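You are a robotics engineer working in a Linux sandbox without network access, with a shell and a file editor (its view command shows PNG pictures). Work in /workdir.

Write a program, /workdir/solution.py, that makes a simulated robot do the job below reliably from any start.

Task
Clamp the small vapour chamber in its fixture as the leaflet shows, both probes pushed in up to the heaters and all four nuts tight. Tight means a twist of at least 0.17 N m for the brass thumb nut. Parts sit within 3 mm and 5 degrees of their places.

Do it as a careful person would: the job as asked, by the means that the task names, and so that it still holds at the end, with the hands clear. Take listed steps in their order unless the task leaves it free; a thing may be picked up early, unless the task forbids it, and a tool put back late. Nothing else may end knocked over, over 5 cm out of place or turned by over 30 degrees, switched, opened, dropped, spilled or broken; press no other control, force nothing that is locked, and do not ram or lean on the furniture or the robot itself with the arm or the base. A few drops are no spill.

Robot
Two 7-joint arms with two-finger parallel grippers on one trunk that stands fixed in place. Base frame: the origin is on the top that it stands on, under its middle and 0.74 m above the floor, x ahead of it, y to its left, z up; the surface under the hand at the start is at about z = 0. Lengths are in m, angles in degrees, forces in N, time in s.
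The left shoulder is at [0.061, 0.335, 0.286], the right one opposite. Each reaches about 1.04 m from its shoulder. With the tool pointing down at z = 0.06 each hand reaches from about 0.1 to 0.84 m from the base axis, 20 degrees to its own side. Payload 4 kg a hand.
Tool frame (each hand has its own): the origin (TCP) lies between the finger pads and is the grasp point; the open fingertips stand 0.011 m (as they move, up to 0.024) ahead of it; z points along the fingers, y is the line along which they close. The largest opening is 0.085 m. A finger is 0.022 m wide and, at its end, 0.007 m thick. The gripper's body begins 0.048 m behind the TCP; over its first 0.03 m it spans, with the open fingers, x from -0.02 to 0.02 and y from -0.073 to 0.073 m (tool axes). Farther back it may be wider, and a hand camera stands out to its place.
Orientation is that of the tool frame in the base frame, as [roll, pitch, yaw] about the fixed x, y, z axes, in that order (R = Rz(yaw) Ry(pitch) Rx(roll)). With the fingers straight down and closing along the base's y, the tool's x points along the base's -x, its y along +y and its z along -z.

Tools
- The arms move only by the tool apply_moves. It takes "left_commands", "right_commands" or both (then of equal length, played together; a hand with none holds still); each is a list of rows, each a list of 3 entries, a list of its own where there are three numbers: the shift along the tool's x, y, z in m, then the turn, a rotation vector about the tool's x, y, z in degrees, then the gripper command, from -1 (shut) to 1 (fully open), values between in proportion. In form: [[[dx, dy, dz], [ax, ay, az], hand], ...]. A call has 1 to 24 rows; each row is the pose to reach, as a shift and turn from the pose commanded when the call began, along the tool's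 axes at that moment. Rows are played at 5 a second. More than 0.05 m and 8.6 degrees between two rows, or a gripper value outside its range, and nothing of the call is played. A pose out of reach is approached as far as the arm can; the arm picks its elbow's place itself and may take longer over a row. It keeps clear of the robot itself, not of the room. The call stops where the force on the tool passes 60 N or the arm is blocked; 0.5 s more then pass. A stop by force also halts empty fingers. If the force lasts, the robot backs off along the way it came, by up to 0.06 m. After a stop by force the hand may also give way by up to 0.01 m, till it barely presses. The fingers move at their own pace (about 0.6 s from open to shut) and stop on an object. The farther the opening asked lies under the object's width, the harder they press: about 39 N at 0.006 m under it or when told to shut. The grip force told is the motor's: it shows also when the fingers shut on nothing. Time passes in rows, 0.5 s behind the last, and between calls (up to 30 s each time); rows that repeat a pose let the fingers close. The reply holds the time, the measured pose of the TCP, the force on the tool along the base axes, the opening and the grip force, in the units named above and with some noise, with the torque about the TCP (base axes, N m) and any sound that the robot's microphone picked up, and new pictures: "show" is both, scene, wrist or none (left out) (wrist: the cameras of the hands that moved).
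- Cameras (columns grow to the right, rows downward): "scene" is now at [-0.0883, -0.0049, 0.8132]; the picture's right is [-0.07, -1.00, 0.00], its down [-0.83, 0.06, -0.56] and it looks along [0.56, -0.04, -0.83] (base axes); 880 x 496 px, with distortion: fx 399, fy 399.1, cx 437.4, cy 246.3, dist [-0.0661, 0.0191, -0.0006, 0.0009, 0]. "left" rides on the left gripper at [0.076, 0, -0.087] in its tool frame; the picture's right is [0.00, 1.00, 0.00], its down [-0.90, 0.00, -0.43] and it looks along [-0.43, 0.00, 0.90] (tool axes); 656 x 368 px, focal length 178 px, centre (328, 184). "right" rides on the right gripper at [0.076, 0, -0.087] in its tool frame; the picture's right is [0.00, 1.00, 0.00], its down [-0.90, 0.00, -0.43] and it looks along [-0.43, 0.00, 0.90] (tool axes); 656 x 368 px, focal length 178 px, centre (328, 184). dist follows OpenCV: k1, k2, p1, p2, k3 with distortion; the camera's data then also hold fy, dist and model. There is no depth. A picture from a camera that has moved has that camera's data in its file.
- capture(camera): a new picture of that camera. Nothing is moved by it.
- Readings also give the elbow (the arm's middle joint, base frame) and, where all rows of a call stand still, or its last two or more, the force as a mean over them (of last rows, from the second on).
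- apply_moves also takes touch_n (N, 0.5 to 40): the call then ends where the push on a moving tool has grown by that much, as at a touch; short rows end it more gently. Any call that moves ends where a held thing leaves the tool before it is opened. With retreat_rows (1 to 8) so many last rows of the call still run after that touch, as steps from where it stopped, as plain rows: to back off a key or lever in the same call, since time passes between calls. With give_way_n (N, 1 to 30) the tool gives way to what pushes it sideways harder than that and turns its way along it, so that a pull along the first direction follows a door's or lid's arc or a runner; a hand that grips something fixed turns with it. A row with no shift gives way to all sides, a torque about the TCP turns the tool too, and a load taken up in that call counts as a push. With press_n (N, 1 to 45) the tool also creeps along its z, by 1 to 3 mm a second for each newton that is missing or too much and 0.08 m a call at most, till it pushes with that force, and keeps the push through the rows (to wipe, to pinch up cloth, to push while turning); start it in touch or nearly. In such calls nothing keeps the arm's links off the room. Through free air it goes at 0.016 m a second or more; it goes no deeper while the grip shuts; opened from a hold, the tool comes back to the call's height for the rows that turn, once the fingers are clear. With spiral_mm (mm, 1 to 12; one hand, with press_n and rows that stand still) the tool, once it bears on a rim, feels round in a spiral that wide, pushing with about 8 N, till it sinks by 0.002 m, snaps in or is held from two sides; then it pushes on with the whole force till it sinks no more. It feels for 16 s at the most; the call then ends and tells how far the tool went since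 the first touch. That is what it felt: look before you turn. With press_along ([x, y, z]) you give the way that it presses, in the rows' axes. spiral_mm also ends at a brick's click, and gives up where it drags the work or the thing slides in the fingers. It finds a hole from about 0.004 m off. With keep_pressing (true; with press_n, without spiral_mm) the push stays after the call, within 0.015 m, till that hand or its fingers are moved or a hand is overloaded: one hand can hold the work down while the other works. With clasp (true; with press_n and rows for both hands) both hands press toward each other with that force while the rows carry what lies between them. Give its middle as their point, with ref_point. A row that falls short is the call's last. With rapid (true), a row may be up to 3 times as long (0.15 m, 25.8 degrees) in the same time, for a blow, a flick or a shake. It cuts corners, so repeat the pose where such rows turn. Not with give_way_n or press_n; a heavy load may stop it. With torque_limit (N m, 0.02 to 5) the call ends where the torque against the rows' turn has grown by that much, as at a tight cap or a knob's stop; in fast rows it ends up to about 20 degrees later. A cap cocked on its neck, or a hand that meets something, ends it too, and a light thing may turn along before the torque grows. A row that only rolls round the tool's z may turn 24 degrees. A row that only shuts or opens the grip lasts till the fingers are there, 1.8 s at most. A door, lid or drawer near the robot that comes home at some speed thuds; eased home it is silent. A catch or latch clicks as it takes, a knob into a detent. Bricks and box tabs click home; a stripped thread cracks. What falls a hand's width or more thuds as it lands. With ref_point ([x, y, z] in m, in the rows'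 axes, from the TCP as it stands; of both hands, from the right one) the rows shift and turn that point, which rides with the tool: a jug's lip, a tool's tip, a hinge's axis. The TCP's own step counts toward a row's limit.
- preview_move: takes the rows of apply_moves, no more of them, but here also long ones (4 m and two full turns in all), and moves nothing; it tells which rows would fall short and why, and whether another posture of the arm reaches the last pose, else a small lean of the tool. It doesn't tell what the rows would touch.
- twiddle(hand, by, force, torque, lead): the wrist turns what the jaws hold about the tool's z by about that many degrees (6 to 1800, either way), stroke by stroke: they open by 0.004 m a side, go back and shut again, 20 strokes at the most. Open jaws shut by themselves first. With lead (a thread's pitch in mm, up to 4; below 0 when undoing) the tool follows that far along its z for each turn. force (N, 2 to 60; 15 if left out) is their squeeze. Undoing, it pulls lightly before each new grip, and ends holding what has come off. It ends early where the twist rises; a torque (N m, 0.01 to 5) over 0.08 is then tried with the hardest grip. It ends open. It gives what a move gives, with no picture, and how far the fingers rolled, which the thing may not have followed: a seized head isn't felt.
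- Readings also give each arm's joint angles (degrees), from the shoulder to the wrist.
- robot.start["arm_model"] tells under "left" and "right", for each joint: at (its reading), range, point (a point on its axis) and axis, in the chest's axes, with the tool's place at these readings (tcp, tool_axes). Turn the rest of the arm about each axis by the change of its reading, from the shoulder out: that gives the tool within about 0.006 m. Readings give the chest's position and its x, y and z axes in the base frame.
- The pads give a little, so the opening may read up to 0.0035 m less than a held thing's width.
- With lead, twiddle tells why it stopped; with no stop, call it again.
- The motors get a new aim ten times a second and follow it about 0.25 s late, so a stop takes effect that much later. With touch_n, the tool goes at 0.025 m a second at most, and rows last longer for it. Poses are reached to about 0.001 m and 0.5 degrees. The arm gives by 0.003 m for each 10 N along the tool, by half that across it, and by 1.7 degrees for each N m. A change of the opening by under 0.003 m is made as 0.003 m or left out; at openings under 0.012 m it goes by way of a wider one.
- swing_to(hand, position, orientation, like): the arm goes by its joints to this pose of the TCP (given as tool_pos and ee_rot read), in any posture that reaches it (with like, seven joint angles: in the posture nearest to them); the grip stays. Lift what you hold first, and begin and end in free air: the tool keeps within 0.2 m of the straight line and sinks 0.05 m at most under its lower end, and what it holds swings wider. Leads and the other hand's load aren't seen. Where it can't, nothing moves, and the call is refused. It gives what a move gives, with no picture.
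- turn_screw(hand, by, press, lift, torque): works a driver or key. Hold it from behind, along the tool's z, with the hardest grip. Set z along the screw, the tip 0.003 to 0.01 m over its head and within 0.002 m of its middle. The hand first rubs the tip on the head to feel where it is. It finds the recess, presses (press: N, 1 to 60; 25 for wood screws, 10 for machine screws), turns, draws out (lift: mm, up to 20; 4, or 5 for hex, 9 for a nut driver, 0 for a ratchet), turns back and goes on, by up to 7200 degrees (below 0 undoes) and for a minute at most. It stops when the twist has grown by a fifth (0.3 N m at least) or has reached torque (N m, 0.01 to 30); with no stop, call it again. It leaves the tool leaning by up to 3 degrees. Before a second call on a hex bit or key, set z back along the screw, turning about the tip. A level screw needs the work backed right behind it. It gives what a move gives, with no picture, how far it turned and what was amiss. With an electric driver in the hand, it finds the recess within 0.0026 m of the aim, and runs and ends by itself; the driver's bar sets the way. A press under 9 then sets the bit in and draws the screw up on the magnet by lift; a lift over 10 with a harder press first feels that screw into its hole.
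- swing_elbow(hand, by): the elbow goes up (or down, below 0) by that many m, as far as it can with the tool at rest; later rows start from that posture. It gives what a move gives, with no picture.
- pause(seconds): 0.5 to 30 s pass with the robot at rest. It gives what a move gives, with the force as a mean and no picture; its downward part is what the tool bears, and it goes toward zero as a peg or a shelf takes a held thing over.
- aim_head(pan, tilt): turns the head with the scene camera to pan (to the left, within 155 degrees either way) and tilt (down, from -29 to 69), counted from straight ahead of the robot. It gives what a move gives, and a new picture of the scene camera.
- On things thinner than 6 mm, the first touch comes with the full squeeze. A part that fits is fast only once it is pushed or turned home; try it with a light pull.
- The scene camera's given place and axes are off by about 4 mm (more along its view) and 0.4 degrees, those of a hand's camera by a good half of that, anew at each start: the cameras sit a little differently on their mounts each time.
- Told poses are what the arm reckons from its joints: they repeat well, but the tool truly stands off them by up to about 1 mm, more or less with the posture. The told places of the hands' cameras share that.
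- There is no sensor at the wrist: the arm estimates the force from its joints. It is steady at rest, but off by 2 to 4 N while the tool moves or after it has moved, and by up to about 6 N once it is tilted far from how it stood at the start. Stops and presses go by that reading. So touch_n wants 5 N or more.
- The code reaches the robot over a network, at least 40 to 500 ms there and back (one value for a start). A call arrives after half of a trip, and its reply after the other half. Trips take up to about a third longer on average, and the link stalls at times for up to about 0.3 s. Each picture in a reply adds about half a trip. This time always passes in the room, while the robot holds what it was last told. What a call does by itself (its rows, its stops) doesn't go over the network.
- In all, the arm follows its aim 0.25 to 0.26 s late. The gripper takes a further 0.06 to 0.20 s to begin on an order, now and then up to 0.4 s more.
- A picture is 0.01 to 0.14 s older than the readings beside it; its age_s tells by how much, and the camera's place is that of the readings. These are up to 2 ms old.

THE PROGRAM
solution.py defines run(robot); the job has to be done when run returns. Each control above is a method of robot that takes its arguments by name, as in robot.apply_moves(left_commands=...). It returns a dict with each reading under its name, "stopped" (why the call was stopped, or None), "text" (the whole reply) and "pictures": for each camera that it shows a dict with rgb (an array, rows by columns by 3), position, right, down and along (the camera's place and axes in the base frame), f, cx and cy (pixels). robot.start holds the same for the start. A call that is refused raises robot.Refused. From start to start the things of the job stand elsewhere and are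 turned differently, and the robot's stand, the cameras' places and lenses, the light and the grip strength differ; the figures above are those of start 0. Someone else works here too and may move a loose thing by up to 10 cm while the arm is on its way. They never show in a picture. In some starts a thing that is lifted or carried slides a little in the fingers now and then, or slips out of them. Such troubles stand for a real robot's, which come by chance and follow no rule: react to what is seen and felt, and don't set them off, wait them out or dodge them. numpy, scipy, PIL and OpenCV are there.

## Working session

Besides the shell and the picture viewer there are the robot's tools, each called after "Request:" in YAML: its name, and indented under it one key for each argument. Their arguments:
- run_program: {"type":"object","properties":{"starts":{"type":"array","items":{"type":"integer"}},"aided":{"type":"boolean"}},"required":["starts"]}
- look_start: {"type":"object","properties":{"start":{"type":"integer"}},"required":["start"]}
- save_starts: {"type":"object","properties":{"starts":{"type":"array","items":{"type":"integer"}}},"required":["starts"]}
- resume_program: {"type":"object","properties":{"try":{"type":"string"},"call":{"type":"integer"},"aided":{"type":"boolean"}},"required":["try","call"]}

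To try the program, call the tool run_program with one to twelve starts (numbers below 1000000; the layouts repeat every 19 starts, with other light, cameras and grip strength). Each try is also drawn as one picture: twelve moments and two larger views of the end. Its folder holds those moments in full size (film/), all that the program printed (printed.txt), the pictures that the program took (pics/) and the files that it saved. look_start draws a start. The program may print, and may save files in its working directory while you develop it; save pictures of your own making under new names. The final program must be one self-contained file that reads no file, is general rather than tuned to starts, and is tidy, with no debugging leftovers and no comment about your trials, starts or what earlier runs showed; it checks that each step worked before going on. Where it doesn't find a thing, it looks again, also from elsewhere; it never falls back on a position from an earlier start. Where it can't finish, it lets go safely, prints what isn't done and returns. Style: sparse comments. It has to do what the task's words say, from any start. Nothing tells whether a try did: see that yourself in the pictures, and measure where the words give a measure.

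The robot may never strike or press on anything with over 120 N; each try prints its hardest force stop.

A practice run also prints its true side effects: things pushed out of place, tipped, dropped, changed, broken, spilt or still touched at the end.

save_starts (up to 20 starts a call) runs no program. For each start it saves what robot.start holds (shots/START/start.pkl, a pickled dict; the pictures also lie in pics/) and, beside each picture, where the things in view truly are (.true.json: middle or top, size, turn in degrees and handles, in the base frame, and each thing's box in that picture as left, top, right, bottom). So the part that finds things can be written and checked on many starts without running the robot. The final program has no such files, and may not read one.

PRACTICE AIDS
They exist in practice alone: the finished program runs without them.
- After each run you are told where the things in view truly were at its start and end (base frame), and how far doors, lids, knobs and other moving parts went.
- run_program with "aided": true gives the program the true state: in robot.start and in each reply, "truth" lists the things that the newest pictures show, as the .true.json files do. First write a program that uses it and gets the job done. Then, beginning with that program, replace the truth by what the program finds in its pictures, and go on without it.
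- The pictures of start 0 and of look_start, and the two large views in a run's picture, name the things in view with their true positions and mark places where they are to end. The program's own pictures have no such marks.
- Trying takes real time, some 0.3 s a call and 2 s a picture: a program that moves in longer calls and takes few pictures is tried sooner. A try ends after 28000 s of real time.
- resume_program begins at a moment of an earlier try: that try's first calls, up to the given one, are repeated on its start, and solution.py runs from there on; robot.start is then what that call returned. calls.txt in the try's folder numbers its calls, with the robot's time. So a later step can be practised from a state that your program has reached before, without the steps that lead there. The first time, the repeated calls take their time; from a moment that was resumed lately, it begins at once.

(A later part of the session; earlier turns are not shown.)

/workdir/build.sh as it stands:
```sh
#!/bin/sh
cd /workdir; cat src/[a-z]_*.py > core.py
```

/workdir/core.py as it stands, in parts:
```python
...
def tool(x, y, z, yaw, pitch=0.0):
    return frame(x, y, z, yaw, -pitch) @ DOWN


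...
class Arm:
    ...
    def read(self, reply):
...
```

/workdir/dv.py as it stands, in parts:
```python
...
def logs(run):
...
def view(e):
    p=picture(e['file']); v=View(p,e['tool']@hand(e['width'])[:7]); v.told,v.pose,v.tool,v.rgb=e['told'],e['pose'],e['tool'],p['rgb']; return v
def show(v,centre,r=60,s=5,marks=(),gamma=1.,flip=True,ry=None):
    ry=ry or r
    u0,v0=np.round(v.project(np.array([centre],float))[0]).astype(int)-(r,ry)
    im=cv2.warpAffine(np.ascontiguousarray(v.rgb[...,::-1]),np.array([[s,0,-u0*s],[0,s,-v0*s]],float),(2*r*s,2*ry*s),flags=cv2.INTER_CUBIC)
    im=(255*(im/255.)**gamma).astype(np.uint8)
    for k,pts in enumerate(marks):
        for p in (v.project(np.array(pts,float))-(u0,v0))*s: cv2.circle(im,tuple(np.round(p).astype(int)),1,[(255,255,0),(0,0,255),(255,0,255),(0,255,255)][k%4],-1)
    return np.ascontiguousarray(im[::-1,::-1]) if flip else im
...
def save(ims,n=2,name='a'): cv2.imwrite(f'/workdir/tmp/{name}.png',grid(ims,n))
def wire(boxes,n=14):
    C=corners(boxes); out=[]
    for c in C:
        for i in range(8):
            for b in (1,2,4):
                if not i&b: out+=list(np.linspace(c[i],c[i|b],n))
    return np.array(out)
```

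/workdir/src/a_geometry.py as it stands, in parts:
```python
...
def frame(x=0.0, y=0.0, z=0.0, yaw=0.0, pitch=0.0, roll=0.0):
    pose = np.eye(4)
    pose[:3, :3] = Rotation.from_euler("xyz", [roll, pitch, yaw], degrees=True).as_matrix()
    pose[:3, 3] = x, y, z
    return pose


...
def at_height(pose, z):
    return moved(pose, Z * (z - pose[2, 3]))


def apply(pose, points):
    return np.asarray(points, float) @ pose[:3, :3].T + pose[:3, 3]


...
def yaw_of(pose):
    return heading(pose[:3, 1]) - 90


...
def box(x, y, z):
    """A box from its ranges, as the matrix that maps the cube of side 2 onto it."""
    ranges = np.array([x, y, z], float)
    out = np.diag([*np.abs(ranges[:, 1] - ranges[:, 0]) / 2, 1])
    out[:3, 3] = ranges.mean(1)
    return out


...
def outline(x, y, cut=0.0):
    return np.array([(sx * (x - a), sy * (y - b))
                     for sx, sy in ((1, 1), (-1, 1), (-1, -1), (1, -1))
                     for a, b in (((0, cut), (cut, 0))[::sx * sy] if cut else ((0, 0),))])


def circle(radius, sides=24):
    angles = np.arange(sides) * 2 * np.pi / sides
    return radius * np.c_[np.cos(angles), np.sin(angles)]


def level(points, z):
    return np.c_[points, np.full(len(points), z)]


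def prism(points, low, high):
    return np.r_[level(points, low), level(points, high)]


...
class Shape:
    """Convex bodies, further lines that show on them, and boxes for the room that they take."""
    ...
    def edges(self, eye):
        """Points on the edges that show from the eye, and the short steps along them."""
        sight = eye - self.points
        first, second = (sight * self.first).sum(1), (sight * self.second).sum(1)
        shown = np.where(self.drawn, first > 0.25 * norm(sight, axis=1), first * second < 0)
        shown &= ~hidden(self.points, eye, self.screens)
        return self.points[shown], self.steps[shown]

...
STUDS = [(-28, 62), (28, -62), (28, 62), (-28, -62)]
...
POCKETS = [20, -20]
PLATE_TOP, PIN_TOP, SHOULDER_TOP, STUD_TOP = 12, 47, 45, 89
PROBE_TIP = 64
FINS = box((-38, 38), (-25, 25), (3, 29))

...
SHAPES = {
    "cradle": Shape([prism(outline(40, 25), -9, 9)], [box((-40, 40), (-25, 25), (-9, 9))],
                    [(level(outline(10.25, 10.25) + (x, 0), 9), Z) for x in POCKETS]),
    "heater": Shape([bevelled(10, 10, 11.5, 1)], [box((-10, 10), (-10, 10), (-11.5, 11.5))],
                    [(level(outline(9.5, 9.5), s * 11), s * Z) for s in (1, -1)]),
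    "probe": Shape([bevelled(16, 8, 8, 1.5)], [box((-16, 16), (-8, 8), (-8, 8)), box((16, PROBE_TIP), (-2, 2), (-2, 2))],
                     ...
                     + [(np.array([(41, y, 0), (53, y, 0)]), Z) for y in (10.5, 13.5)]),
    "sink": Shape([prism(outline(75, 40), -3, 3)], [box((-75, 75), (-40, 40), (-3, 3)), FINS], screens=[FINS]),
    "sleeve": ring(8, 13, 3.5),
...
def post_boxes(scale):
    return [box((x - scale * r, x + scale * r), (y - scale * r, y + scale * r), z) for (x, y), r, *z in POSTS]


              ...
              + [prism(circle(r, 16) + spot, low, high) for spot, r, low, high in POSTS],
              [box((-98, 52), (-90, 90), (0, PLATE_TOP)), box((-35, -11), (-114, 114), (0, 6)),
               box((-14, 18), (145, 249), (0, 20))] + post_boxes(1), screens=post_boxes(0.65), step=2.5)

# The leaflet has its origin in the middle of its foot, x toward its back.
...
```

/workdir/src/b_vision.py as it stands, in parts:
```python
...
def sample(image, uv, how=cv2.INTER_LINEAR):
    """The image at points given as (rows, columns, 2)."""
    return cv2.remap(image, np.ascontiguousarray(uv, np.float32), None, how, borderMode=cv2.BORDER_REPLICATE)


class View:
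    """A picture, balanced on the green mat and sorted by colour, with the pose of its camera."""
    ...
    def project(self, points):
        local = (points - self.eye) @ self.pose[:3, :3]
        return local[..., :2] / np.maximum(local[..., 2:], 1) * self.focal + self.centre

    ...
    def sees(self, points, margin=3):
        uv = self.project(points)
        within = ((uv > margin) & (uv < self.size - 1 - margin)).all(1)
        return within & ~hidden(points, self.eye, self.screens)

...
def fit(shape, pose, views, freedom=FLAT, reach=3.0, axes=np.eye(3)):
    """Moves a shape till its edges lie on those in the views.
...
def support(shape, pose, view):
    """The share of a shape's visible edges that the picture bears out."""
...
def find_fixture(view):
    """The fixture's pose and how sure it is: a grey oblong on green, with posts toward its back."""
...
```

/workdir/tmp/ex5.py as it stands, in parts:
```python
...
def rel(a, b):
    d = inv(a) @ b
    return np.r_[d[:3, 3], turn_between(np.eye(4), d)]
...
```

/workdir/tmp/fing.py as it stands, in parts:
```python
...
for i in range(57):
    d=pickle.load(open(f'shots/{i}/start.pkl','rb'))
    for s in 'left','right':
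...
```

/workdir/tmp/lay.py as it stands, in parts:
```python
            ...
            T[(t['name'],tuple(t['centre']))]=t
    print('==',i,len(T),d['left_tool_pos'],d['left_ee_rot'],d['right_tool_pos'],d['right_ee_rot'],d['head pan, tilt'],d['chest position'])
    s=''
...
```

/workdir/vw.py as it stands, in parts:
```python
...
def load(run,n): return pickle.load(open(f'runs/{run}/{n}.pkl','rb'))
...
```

```bash
cd /workdir && grep -v -E '^(right_|left_(mean|elbow|joint|finger|gripper|force)|chest|head)' runs/013_start6/printed.txt | cut -c1-200
```

```text
left fixture [370.19  11.18  -0.31   0.     0.     0.13] mount [ 1.58 -3.2  -0.68  1.57 -3.21 -0.61  1.54 -3.23 -0.63] [0.81, 0.76, 0.72]
  single [array([-0.09, -0.02,  0.83,  0.06]), array([ 0.06, -0.08, -0.21,  0.03]), array([-0.04,  0.27, -0.06, -0.14])]
right fixture [369.39  10.92   0.24   0.     0.     0.01] mount [-1.34 -1.43  4.04 -1.36 -1.46  4.08 -1.37 -1.47  4.05] [0.83, 0.75, 0.76]
  single [array([-0.19, -0.28,  0.35,  0.05]), array([0.02, 0.12, 0.04, 0.05]), array([ 0.13,  0.18, -0.07, -0.1 ])]
== cradle right 4.21 seat [ -0.   0.  21.  -0.  -0. -90.] offset [ 0.    0.   16.98] 0 t 0.0
 seen [-0.09 -0.49  0.    0.    0.   -0.22] [ 0.04  0.21  0.    0.    0.   -0.07] 0.9614229402149476 0.9568348066185789
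 grip 50.0 41.8 [ 0.6  0.7 -1.1] [-0.08  0.06 -0.1  -0.1   0.    0.4 ]
 lifted [-0.28 -0.06 -0.   -0.   -0.   -0.19] 0.9442652403578589 [-1.6 -1.7 -2.4] 50.0
 hover [-0.24 -0.02  0.    0.   -0.   -0.25] plate [ 0.16 -0.67  0.    0.    0.    0.08] 0.7114406813804711 50.0
 settled [ 0.37  0.05 37.1   0.   -0.   -0.28] [ 0.9 -2.9 -0.5]
 touch [-0.33  0.02 -0.3  -0.1   0.   -0.28] [ 0.8 -1.1 -0.5] True
 released [-0.16  0.27 -0.3  -0.1   0.   -0.04] 0.9207017765751006
== heater right 4.82 seat [ -0.   20.   29.5  -0.   -0.  -90. ] offset [ 2.5   0.   28.76] 0 t 0.1
 seen [-1.58 -0.2   0.    0.    0.    0.74] [ 0.95  0.42  0.    0.    0.   -0.98] 0.837544939754074 0.7626745678291238
 grip 20.1 41.6 [-0.1 -0.9 -0.2] [-0.63  1.02 -0.4   0.    0.    0.  ]
 lifted [ 0.59 -0.03  0.    0.   -0.   -0.01] 0.8018819428034801 [-1.  -1.2 -0.4] 20.1
 hover [ 0.6  -0.05  0.   -0.   -0.    0.3 ] plate [ 0.27 -0.62  0.    0.    0.    0.08] 0.6777452470075507 20.1
 settled [ 0.36  0.18 13.61  0.    0.2  -0.08] [-2.1 -2.  -1.3]
 touch [ 0.05 -0.22  0.21  0.    0.2  -0.08] [-2.2 -2.8 -0.3] True
 released [-0.8  -0.45  0.21  0.    0.2  -0.27] 0.6677135114978076
== heater left 8.7 seat [ -0.  -20.   29.5  -0.   -0.  -90. ] offset [-7.54  0.   30.52] 12 t 0.3
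 seen [ 0.21 -1.15  0.    0.    0.   -0.05] [ 0.56 -0.38  0.    0.    0.    0.86] 0.8150928123949174 0.8369703564166225
 grip 20.1 41.6 [-0.9 -0.7  1.7] [ 0.13 -0.05 -0.03 -0.1   0.    0.  ]
 lifted [ 0.09 -0.14  0.    0.   -0.   -0.1 ] 0.8266296800284437 [-1.1 -1.9 -2.3] 20.1
PREVIEW 16 [118.2 -33.3 127.8 134.   35.9  43.  -41.6] [370.22  -1.48  96.6 ] left hand would fall short: row 16 (row 16: joint 1, 7 at its end (1 is at the shoulder); short by 0.035 m and 0.0 degrees
PREVIEW 13 [118.2 -33.3 127.8 134.   35.9  43.  -41.6] [370.22  -1.48  96.6 ] left hand would fall short: row 13 (row 13: joint 1, 7 at its end (1 is at the shoulder); short by 0.035 m and 0.0 degrees
 hover [ 0.07 -0.24  0.    0.   -0.   -0.02] plate [ 0.23 -0.59  0.    0.    0.    0.08] 0.6166500472248408 20.1
 settled [-0.42  0.74 13.39 -0.    0.1   0.09] [-2.2 -1.1  1.1]
 touch [ 0.43 -0.12 -0.9  -0.1  -0.    0.07] [-2.6 -0.1  6.8] False
 released [ 0.57  0.13 -0.9  -0.1  -0.    0.32] 0.6719379266555809
== probe left 5.35 seat [-74.   20.   20.2   0.    0.   -0. ] offset [ 0.    0.   19.39] 0 t 0.0
 seen [-0.96  0.58  0.    0.    0.    0.25] [ 0.19 -0.06  0.    0.    0.   -0.08] 0.7733403949105283 0.6802729119627088
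 grip 16.0 41.9 [-1.   0.1  1.3] [-0.31 -0.05 -0.3  -0.    0.   -0.  ]
 lifted [ 0.08 -0.83  0.   -0.   -0.    1.08] 0.6983821274201926 [ 1.3 -0.6 -0.5] 16.0
 hover [ 0.21 -0.28  0.   -0.   -0.    0.03] plate [ 0.02  0.03  0.    0.    0.   -0.  ] 0.4601678158475309 16.0
 settled [-16.77   0.1    0.2    0.3    0.1   -0.33] [-3.1 -0.3  5.8]
 touch [-9.24 -0.22  0.2   0.3  -0.   -0.23] [-0.4  0.1  4.8] True
 released [-9.91 -0.15  0.2   0.3   0.    0.34] 0.7543012993601714
== probe left 5.46 seat [-74.  -20.   20.2   0.    0.   -0. ] offset [ 0.    0.   19.39] 0 t 0.0
 seen [ 0.16 -0.79  0.    0.    0.    0.15] [-0.26  0.03  0.    0.    0.    0.03] 0.8528808647803714 0.7947413266244948
 grip 16.0 41.8 [ 0.1 -0.8  0.7] [-0.48 -0.13  0.3   0.   -0.1  -0.  ]
 lifted [ 0.94 -0.12 -0.   -0.   -0.    0.21] 0.6624338227665012 [-0.3  0.5  0.6] 16.0
 hover [ 1.   -0.16  0.    0.   -0.    0.42] plate [-0.31 -1.15  0.    0.    0.   -0.25] 0.5806141508057978 16.0
 settled [-15.38   0.66  -0.3   -0.1   -0.     0.42] [-0.8  0.6  1.7]
 touch [ 2.09 -0.3  -0.4  -0.1   0.1   0.52] [-3.7  0.2  0.8] False
 released [ 1.38  0.13 -0.4  -0.1   0.1   0.3 ] 0.6608257282528002
== chamber left 3.21 seat [ -0.     0.    43.25   0.     0.   -90.  ] offset [ 0.    0.   19.18] 0 t 0.0
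 seen [-1.07  0.57  0.    0.    0.   -0.43] [-0.09  0.15  0.    0.    0.    0.02] 0.6933929837300985 0.6469232644612132
 grip 50.0 42.2 [-0.6 -0.1  1.2] [-0.4 -0.2  0.2 -0.1  0.  -0. ]
 lifted [ 1.01 -0.97  0.   -0.   -0.    0.8 ] 0.6184823783072548 [-0.9 -1.1 -0.8] 50.0
 hover [ 0.47 -0.02  0.    0.    0.   -0.22] plate [0.07 0.18 0.   0.   0.   0.02] 0.5867423308176652 50.0
 settled [-0.44 -0.96  8.5   0.   -0.1   0.15] [-0.3 -0.9  0. ]
 touch [ 0.26  0.43 -0.1   0.   -0.1   0.15] [0.2 0.3 2.2] True
 released [ 1.09  0.88 -0.1   0.   -0.1   0.27] 0.5284088421315145
== sink left 3.21 seat [-0.   0.  48.5  0.   0.  90. ] offset [ 0.    0.   31.16] 0 t 0.0
 seen [ 1.96 -0.84  0.    0.    0.   -0.11] [-0.26 -0.02  0.    0.    0.    0.01] 0.9364819108740692 0.8630348252081264
 grip 50.0 42.3 [-1.3 -0.6  3.2] [ 0.03  0.1   1.3  -0.   -0.   -0.  ]
 lifted [-0.14  0.2   0.   -0.    0.    0.06] 0.6520701938658936 [-0.6 -0.3 -2.1] 50.0
 hover [-0.22 -0.01  0.    0.   -0.   -0.2 ] plate [ 0.38 -0.97  0.    0.    0.    0.04] 0.8794145560930103 50.0
 settled [-0.14  0.18 45.8  -0.    0.1   0.03] [ 0.  -0.7 -2.3]
 touch [ 0.46 -0.52 -1.3   0.   -0.1   0.13] [-1.6  3.   5.4] False
 released [ 0.33 -0.24 -1.3   0.   -0.1   0.11] 0.8360161205492438
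== sleeve left 3.67 seat [-28.   62.   64.5   0.    0.   90. ] offset [ 0.    0.   25.39] 0 t 0.4
 seen [ 1.18 -0.92  0.    0.    0.   -2.06] [-0.08  0.16  0.    0.    0.   -1.73] 0.8698844618478967 0.8737537201733611
 grip 16.0 41.2 [-1.6 -0.8  1.9] [ 0.13  0.05 -0.7  -0.    0.    0.  ]
 lifted [ 1.   -0.04  0.    0.   -0.   -0.01] 0.6640769000842212 [-1.6 -2.3 -0.6] 16.0
 hover [ 1.14 -0.11  0.   -0.   -0.   -0.02] plate [0.06 0.07 0.   0.   0.   0.1 ] 0.6860018843617135 16.0
 settled [ 1.46 -0.16 39.    0.1  -0.1  -0.23] [-0.1 -1.6  0.3]
 touch [ 0.27  0.35  2.7   0.1  -0.1  -0.23] [-0.6  0.   4.1] True
 released [-0.48  0.11  2.7   0.1  -0.1  -2.58] 0.8271873476456686
== sleeve left 4.16 seat [ 28.  -62.   64.5   0.    0.   90. ] offset [ 0.    0.   25.39] 0 t 0.3
 seen [ 0.69 -0.46  0.    0.    0.    0.56] [-0.41  0.02  0.    0.    0.    4.32] 0.9431383698193427 0.9373194945768197
 grip 15.6 41.9 [-1.6 -0.1  0.5] [-0.13 -0.06 -0.1  -0.   -0.   -0.  ]
 lifted [ 0.26 -0.08  0.   -0.   -0.   -0.  ] 0.7163796516890023 [-0.9 -0.7  0. ] 15.6
 hover [ 0.17 -0.21  0.    0.    0.   -0.03] plate [-0.18  0.17  0.    0.    0.    0.51] 0.6828415279033903 15.6
 settled [ 0.11 -1.09 39.5  -0.2   0.2   0.16] [-2.2 -1.6  2.1]
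 touch [-0.63 -0.18  2.3  -0.2   0.1   0.16] [-1.1 -1.2  2.9] True
 released [-0.39 -0.02  2.3  -0.2   0.11 -2.9 ] 0.7720009503646521
== sleeve left 4.39 seat [  28.    62.    64.5   -0.    -0.  -135. ] offset [ 0.    0.   25.39] 0 t 0.2
 seen [-0.11 -0.67  0.    0.    0.   -3.37] [-0.2   0.24  0.    0.    0.   -2.23] 0.9368560786201079 0.851421835767168
 grip 16.0 42.4 [ 0.3 -0.8  1.1] [ 0.  0.  0. -0. -0. -0.]
 lifted [ 0.05 -0.03  0.    0.   -0.   -0.03] 0.7504782764596102 [ 0.2 -1.  -0.8] 16.0
 hover [-0.03 -0.01  0.    0.   -0.   -0.06] plate [ 0.95 -0.44  0.    0.    0.   -0.14] 0.6734298969305328 16.0
 settled [ 0.59  0.24 39.5   0.1   0.    0.01] [-0.9  0.6  2.3]
 touch [ 0.   -0.26  1.8   0.1  -0.1   0.11] [-1.2 -1.4  3.5] True
 released [ 0.45 -0.37  1.8   0.09 -0.11 -7.53] 0.7834000034822735
== sleeve left 6.9 seat [-28.  -62.   64.5   0.    0.   90. ] offset [ 0.    0.   25.39] 0 t 0.2
 seen [-0.55 -1.05  0.    0.    0.   -4.29] [-0.08 -0.05  0.    0.    0.   -2.38] 0.9142346283653139 0.8642188528546715
 grip 14.8 42.0 [ 0.7 -0.9  0.1] [-0.  0.  0. -0. -0. -0.]
 lifted [ 0.27 -0.13 -0.    0.    0.    0.01] 0.6244922135290508 [-0.3 -0.3  0. ] 14.8
 hover [ 0.3  -0.16 -0.   -0.   -0.   -0.  ] plate [ 0.23 -1.48  0.    0.    0.   -0.05] 0.796313264162109 14.8
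 settled [-0.05  0.45 39.61  0.3   0.3   0.02] [-0.8 -0.9  0.8]
 touch [0.45 0.5  1.81 0.4  0.3  0.01] [-0.7  0.2  3.3] True
 released [ 0.66  0.2   1.81  0.41  0.29 -2.89] 0.7827272413442782
== nut left 3.15 seat [-28.  62.  97.   0.   0. 180.] offset [ 0.    0.   21.01] 0 t 0.4
 seen [-0.95 -1.28  0.    0.    0.    0.46] [-0.45  0.32  0.    0.    0.    1.04] 0.6899619191398777 0.6364247610530573
 grip 24.8 41.8 [-1.  -0.4  0.9] [-0.28 -0.42 -0.7   0.    0.    0.  ]
 lifted [ 0.31 -0.02  0.    0.   -0.    0.  ] 0.48798648175365067 [-0.3 -1.8 -0.1] 24.8
 hover [ 0.69 -0.01  0.   -0.    0.    0.06] plate [0.03 1.13 0.   0.   0.   0.08] 0.7816380498813209 24.8
 settled [ 0.35  0.09  2.5  -0.    0.2   0.08] [-1.3 -1.9  1.6]
 touch [-0.28  0.83 -1.9   0.1   0.3   0.08] [-0.2 -4.1  0.3] False
time: 413.3
left_tool_pos: [0.3426, 0.0728, 0.113]
left_ee_rot: [-179.9, 0.6, -179.8]
left_moment: [0.22, -0.07, 0.04]
fingers rolled: 720.0
strokes: 5
time: 471.8
left_tool_pos: [0.3418, 0.073, 0.1111]
left_ee_rot: [-179.3, 0.0, -180.0]
left_moment: [0.2, 0.08, -0.02]
fingers rolled: 720.0
strokes: 5
time: 529.5
left_tool_pos: [0.3422, 0.0732, 0.1094]
left_ee_rot: [-178.5, 0.1, -179.8]
left_moment: [0.19, -0.28, 0.12]
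fingers rolled: 720.0
strokes: 5
time: 541.4
left_tool_pos: [0.342, 0.0729, 0.1094]
left_ee_rot: [-179.2, 0.8, 160.8]
left_moment: [0.27, 0.03, 0.05]
fingers rolled: 9.0
strokes: 2
stopped: the twist at the wrist rose to the torque asked for
```

View /workdir/runs/013_start6/film.png

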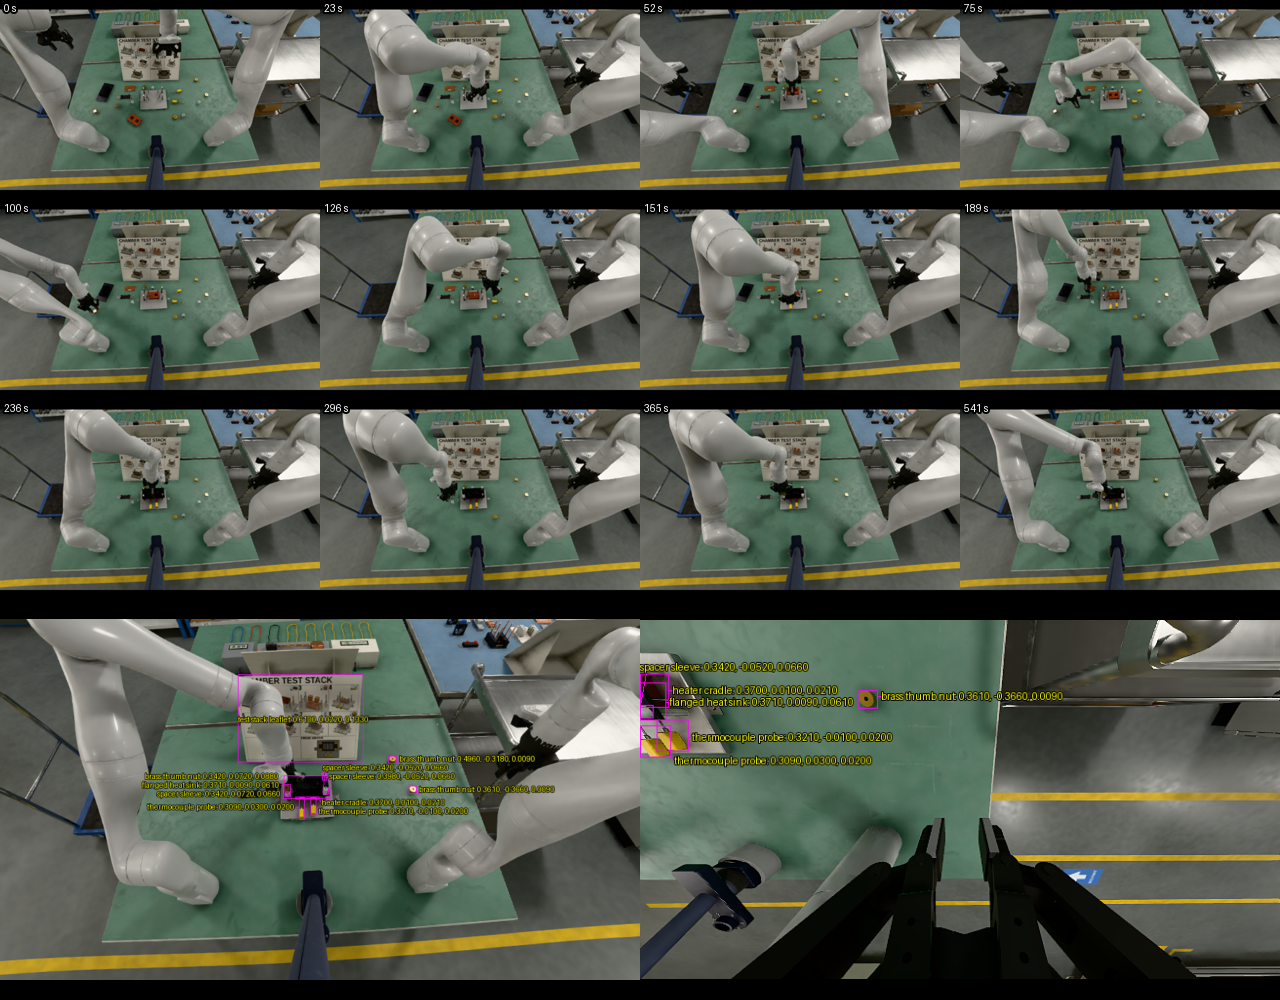

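```bash
cd /workdir
cat > tmp/st.py <<'EOF'
import sys; sys.path.insert(0,'/workdir')
from dv import *
L=logs('013')
STUD=Shape([prism(circle(2.6,16),-22,0)],[],[(level(circle(2.3,16),0),Z)],step=.7)
G={'left':frame(370.19,11.18,-.31,.13),'right':frame(369.39,10.92,.24,.01)}
ims=[]
for k,e in enumerate(L):
    if e['tag'].split()[0] not in ('hover','released','plate'): continue
    v=view(e); F=G[e['side']]
    if 'held' in e: v.screens=np.r_[v.screens,v.tool@e['held']@SHAPES[e['tag'].split()[1]].boxes]
    out=[]
    for s in STUDS:
        P=F@frame(*s,89)
        if not v.sees(P[None,:3,3],10)[0]: continue
        Q=fit(STUD,P,[v],(2,2,0,0,0,0),2); out.append(f"{s} {rel(P,Q)[:2]} {support(STUD,Q,v):.1f}")
    print(k,e['side'][0],e['tag'],round(yaw_of(v.tool)),*out)
for k in (15,12,13):
    e=L[k]; v=view(e); F=G[e['side']]
    B=np.array([box((-14,18),(145,249),(0,20))])
    ims.append(show(v,apply(F,(2,197,8)),70,6,[wire(F@B)],gamma=.6,ry=50))
save(ims,2)
EOF
python tmp/st.py
```

```text
0 l plate 44 (-28, 62) [1.19 0.28] 0.6 (28, -62) [-0.83  0.49] 0.7 (28, 62) [-0.51 -1.1 ] 0.8 (-28, -62) [-0.04 -0.39] 0.7
1 l plate -237 (-28, 62) [ 0.54 -1.19] 0.6 (28, -62) [0.31 0.15] 0.7 (28, 62) [-0.8  -1.49] 0.7 (-28, -62) [ 0.26 -0.07] 0.6
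2 l plate -147 (-28, 62) [ 0.4  -0.53] 0.5 (28, -62) [-0.62  0.37] 0.7 (-28, -62) [0.7  0.65] 0.6
3 r plate -222 (-28, 62) [ 0.56 -0.97] 0.7 (28, -62) [-0.33 -0.56] 0.8 (28, 62) [-0.81 -0.5 ] 0.7 (-28, -62) [-0.01 -0.71] 0.8
4 r plate -142 (-28, 62) [ 0.02 -0.8 ] 0.7 (28, -62) [0.39 0.47] 0.7 (28, 62) [ 0.12 -0.28] 0.6 (-28, -62) [0.41 0.05] 0.7
5 r plate -52 (-28, 62) [ 0.18 -0.12] 0.6 (28, -62) [-0.15  0.43] 0.8 (28, 62) [-0.3  -0.14] 0.7 (-28, -62) [0.49 0.74] 0.7
9 r hover cradle -90 (-28, 62) [ 0.14 -0.3 ] 0.6 (28, 62) [-0.39 -0.48] 0.5
11 r released cradle -90 (-28, 62) [ 0.36 -0.09] 0.6 (28, 62) [-0.05 -0.56] 0.6
15 r hover heater -90 (-28, 62) [ 0.66 -0.66] 0.7 (28, 62) [-0.42 -0.6 ] 0.6
17 r released heater -90 (-28, 62) [ 0.39 -0.64] 0.7 (28, 62) [-0.63 -0.31] 0.7
21 l hover heater -90 (-28, 62) [ 0.47 -0.36] 0.5 (28, 62) [-0.62 -0.36] 0.6
23 l released heater -90 (-28, 62) [ 0.64 -0.67] 0.7 (28, 62) [-0.5  -0.49] 0.6
27 l hover probe -180 (-28, 62) [ 0.49 -0.37] 0.4
29 l released probe -180 (-28, 62) [ 0.66 -0.99] 0.6 (-28, -62) [0.58 0.44] 0.5
33 l hover probe 0
35 l released probe 0 (-28, 62) [0.64 0.82] 0.1
39 l hover chamber -270 (28, -62) [-0.35 -0.19] 0.5 (-28, -62) [ 0.62 -0.16] 0.6
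41 l released chamber -270 (-28, 62) [0.46 0.08] 0.7 (28, -62) [ 0.03 -0.12] 0.6 (28, 62) [-0.27 -1.51] 0.7 (-28, -62) [ 0.4  -0.18] 0.7
45 l hover sink -270
47 l released sink -270 (-28, 62) [0.28 0.15] 0.5 (28, -62) [ 0.33 -0.34] 0.6 (28, 62) [-0.45 -1.  ] 0.7 (-28, -62) [0.07 0.1 ] 0.5
51 l hover sleeve -270 (28, 62) [-0.42 -0.34] 0.7
53 l released sleeve -270 (-28, 62) [0.65 0.25] 0.6 (28, 62) [-0.24 -0.71] 0.7
57 l hover sleeve -270 (-28, -62) [0.53 0.59] 0.6
59 l released sleeve -269 (28, -62) [-0.88  0.45] 0.6 (-28, -62) [0.51 0.9 ] 0.6
63 l hover sleeve -135
65 l released sleeve -135 (28, 62) [ 0.24 -0.31] 0.6
69 l hover sleeve -270 (28, -62) [ 0.42 -1.03] 0.6
71 l released sleeve -270 (28, -62) [-0.69 -0.12] 0.6 (-28, -62) [-0.03 -0.37] 0.5
75 l hover nut -180 (28, -62) [0.86 1.6 ] 0.4 (28, 62) [-0.03 -0.26] 0.7 (-28, -62) [0.95 1.25] 0.5
```

View /workdir/tmp/a.png

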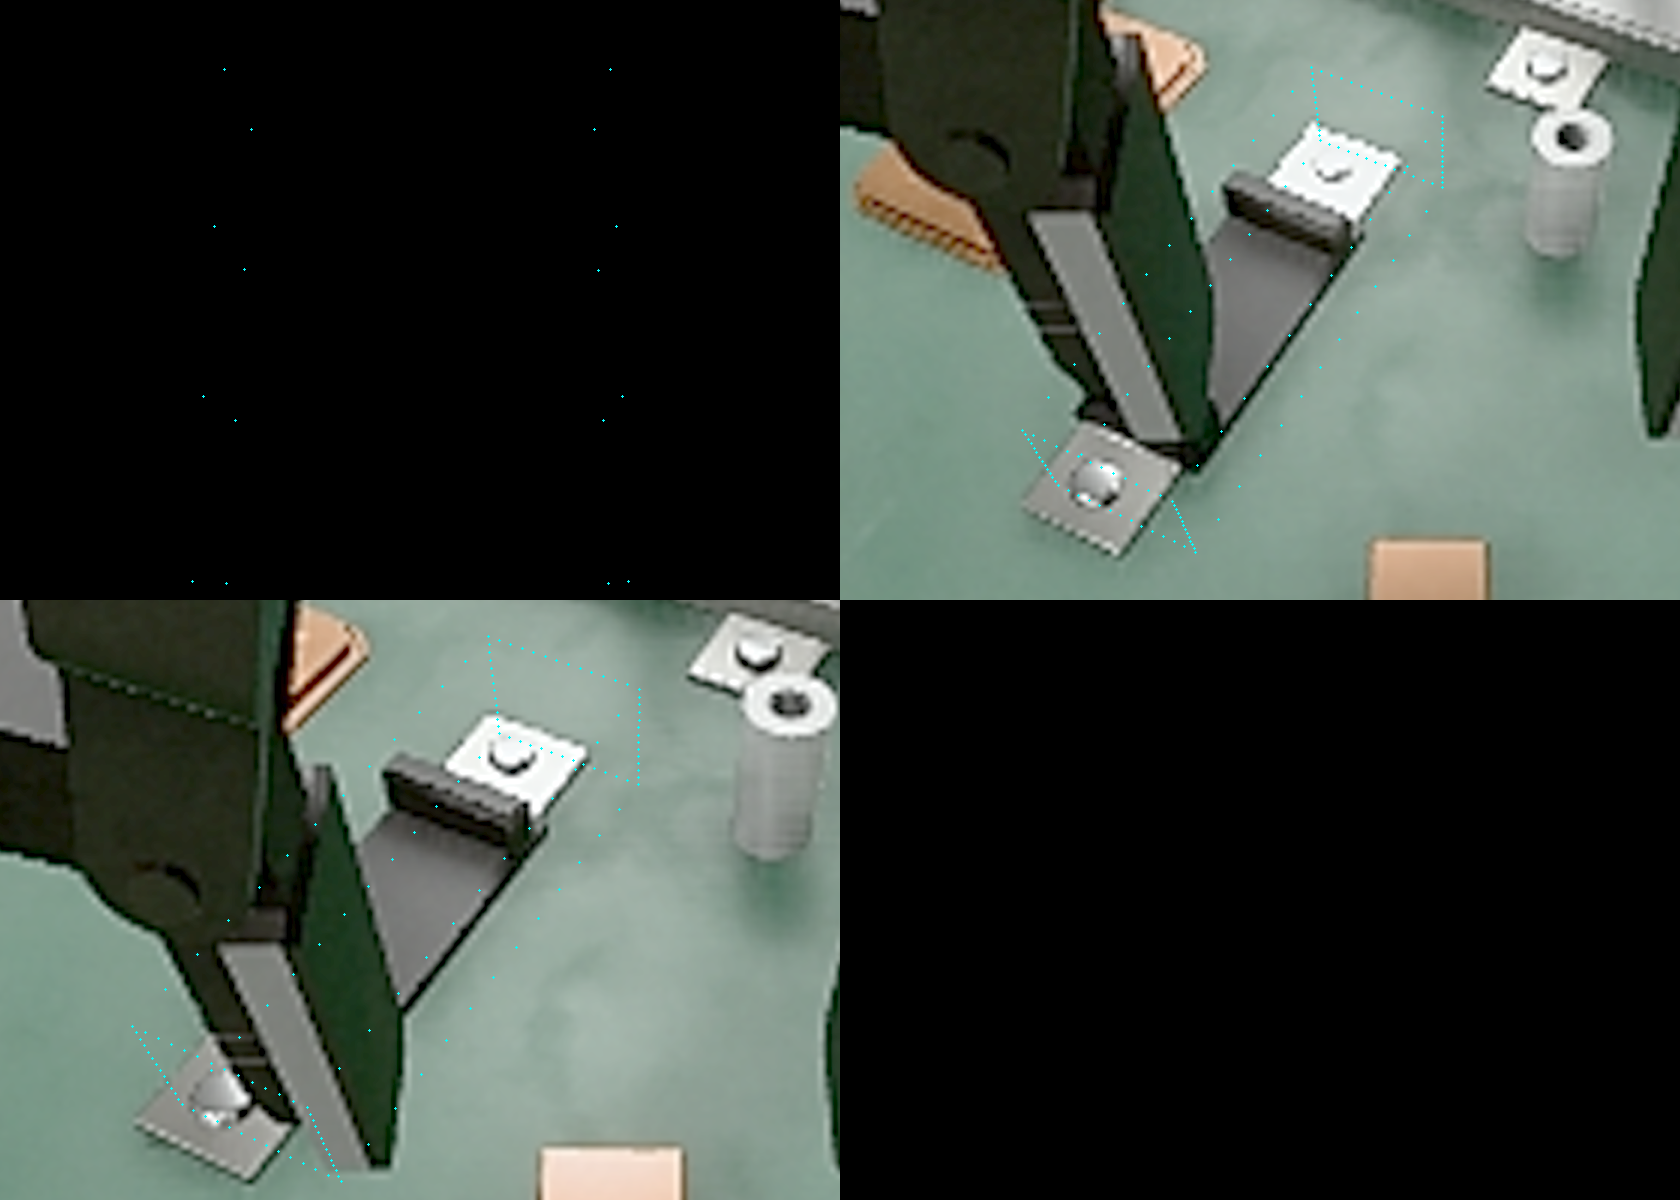

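```bash
cd /workdir && cat > tmp/st2.py <<'EOF'
import sys; sys.path.insert(0,'/workdir')
from dv import *
L=logs('013')
G={'left':frame(370.19,11.18,-.31,.13),'right':frame(369.39,10.92,.24,.01)}
B=np.array([box((-12,12),(165,235),(0,3)),box((-12,12),(166,170),(3,14)),box((-12,12),(230,234),(3,14)),box((-10,10),(143,257),(0,2))])
ims=[]
for k in (3,12,13,36,37,42,60):
    e=L[k]; v=view(e); F=G[e['side']]
    if v.sees(apply(F,[(0,197,8)]),20)[0]: ims.append(show(v,apply(F,(0,200,8)),55,6,[wire(F@B)],gamma=.6,ry=50))
save(ims[:4],2)
EOF
python tmp/st2.py
```

```text
(no output)
```

View /workdir/tmp/a.png

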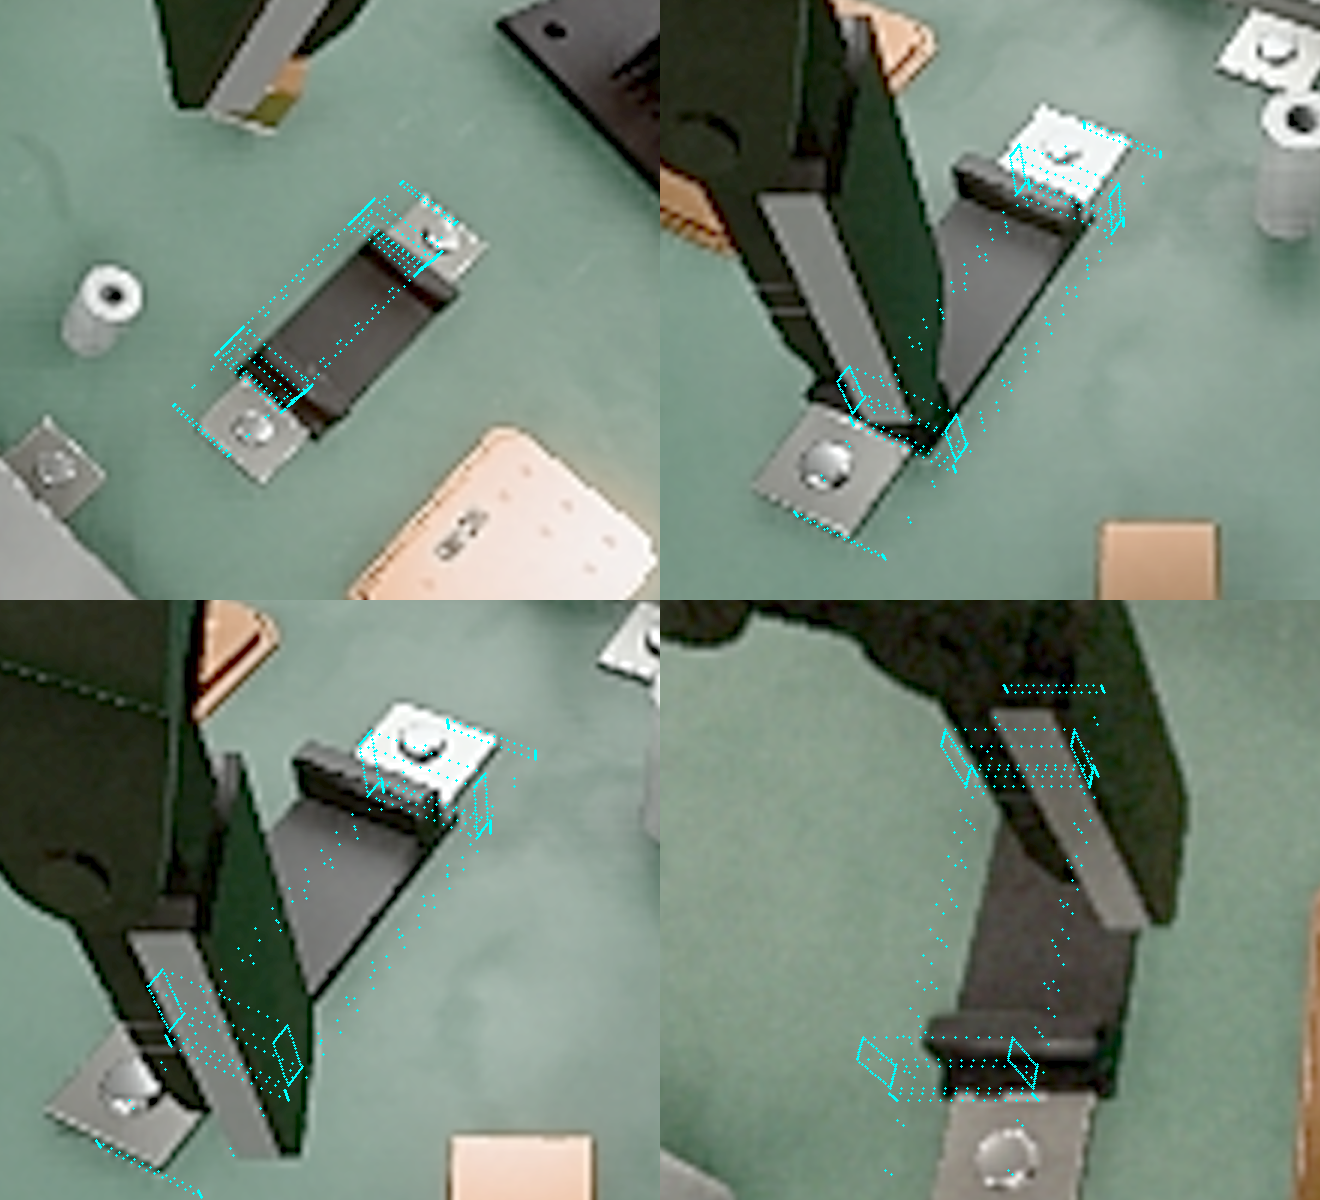

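```bash
cd /workdir && cat > tmp/st3.py <<'EOF'
import sys; sys.path.insert(0,'/workdir')
from dv import *
ims=[];S=[]
for i in range(19):
    d=pickle.load(open(f'shots/{i}/start.pkl','rb')); p=d['pictures']['scene']; v=View(p); F,s=find_fixture(v)
    K=np.array([[v.focal[0],0,v.centre[0]],[0,v.focal[1],v.centre[1]],[0,0,1]]); rgb=cv2.undistort(p['rgb'],K,np.array(p['dist']))
    xs,ys=np.meshgrid(np.arange(90,-50,-.6),np.arange(280,100,-.6),indexing='ij')
    im=sample(rgb[...,::-1].copy(),v.project(apply(F,np.stack([xs,ys,0*xs+4],-1))),cv2.INTER_CUBIC)
    cv2.rectangle(im,(int((280-235)/.6),int((90-25)/.6)),(int((280-165)/.6),int(95/.6)),(255,255,0),1); cv2.putText(im,f'{i} {s:.2f}',(3,15),0,.5,(0,255,255)); ims.append(im)
    S.append((d['left_tool_pos'],d['right_tool_pos']))
save(ims,5)
print(np.min(S,0),np.max(S,0))
EOF
python tmp/st3.py
```

```text
[[ 0.32  0.07  0.29]
 [ 0.36 -0.47  0.28]] [[ 0.54  0.47  0.38]
 [ 0.52 -0.04  0.38]]
```

View /workdir/tmp/a.png

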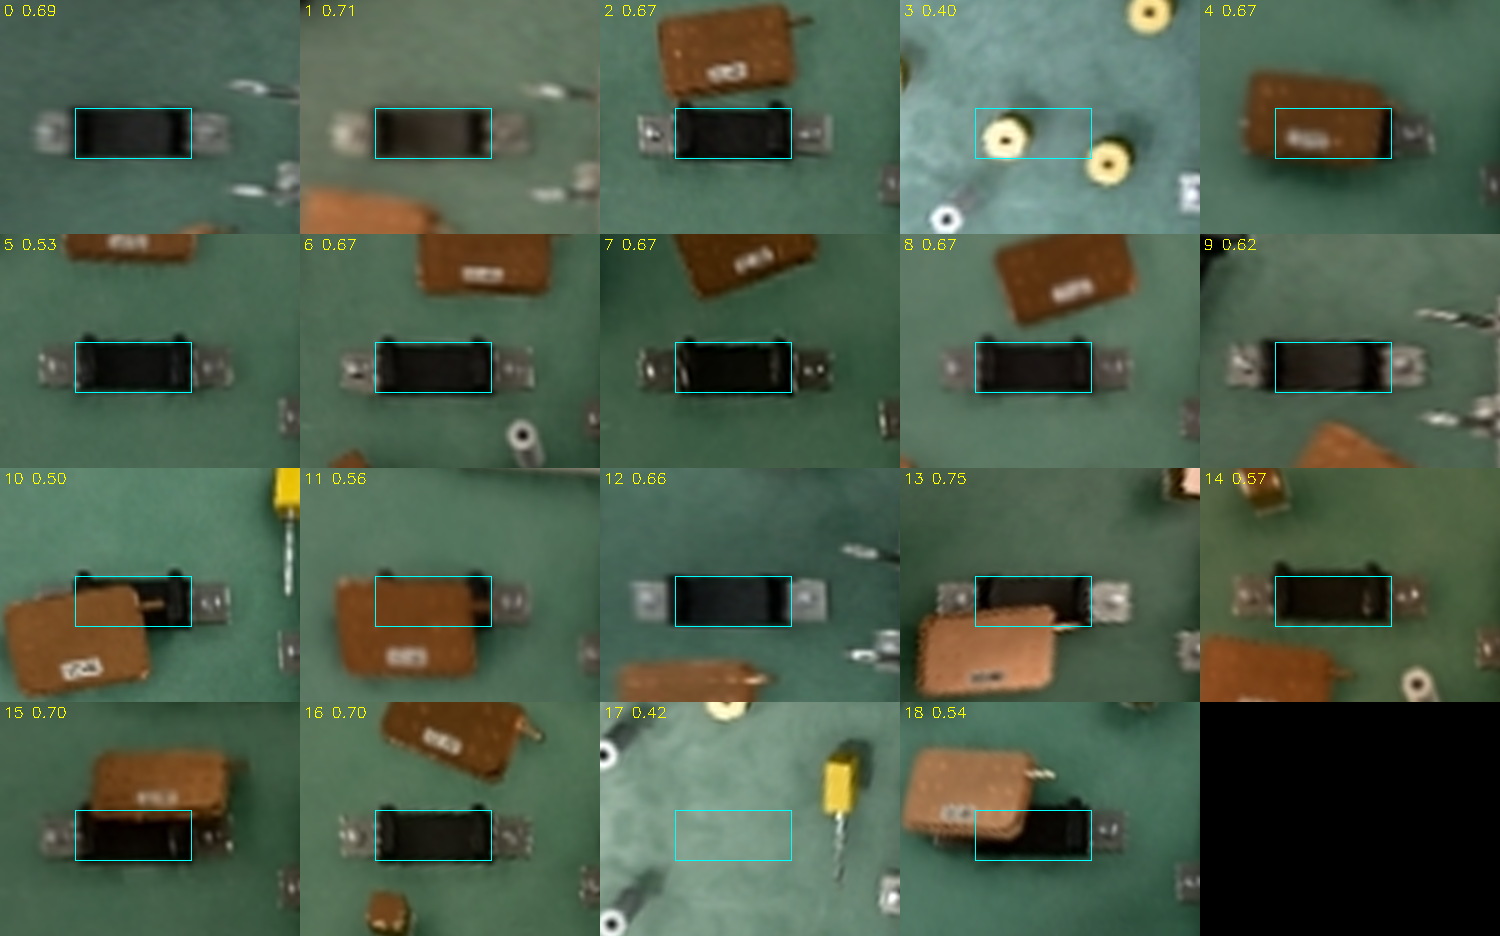

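```bash
cd /workdir
python - <<'EOF'
p='/workdir/src/a_geometry.py'; s=open(p).read()
s=s.replace("12, 47, 45, 89","12, 47.5, 45, 88")
s=s.replace('''              [box((-98, 52), (-90, 90), (0, PLATE_TOP)), box((-35, -11), (-114, 114), (0, 6)),
               box((-14, 18), (145, 249), (0, 20))] + post_boxes(1), screens=post_boxes(0.65), step=2.5)
''','''              [box((-98, 52), (-90, 90), (0, PLATE_TOP)), box((-35, -11), (-114, 114), (0, 5))] + post_boxes(1),
              screens=post_boxes(0.65), step=2.5)

# The chamber's rest is bolted down to the left of the fixture.
REST_TOP = 14
REST = frame(10, 200) @ np.array([box((-12, 12), (-57, 57), (0, 2)), box((-15, 15), (-35, 35), (0, 3))]
                                 + [box((-15, 15), (s * 26, s * 31), (0, REST_TOP)) for s in (1, -1)]
                                 + [box((-4, 4), (s * 42, s * 50), (0, 4.5)) for s in (1, -1)])
''')
s=s.replace('''    "sink": Shape([prism(outline(75, 40), -3, 3)], [box((-75, 75), (-40, 40), (-3, 3)), FINS], screens=[FINS]),''',
'''    "sink": Shape([prism(outline(75, 40), -4, 4)], [box((-75, 75), (-40, 40), (-4, 4)), FINS], screens=[FINS]),''')
s=s.replace("FINS = box((-38, 38), (-25, 25), (3, 29))","FINS = box((-38, 38), (-25, 25), (4, 28))")
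open(p,'w').write(s)
EOF
./build.sh; cat > tmp/v2.py <<'EOF'
import sys; sys.path.insert(0,'/workdir')
from dv import *
L=logs('013')
ims=[]
for k,e in enumerate(L):
    t=e['tag']
    if t in ('far sink','near chamber','lifted chamber','near probe','lifted probe') and len(ims)<6:
        v=view(e); kind=t.split()[1]; S=SHAPES[kind]
        P=e['part'] if 'part' in e else v.tool@e['held']
        if kind=='sink': P=at_height(P,4)
        P=fit(S,P,[v],reach=2)
        if kind=='probe' and len(ims)>=2: continue
        ims.append(show(v,P[:3,3],55 if kind!='sink' else 82,9 if kind!='sink' else 6,[v.edges(S,P)[0]],gamma=.6 if kind=='sink' else 1,ry=50 if kind!='sink' else 75))
    if t=='released sink':
        v=view(e); P=e['fixture']@frame(0,0,49,90); ims.append(show(v,P[:3,3],82,6,[v.edges(SHAPES['sink'],P)[0]],gamma=.6,ry=75))
ims=[cv2.resize(i,None,fx=.6,fy=.6,interpolation=cv2.INTER_AREA) for i in ims]
save(ims,3)
EOF
python tmp/v2.py
```

```text
(no output)
```

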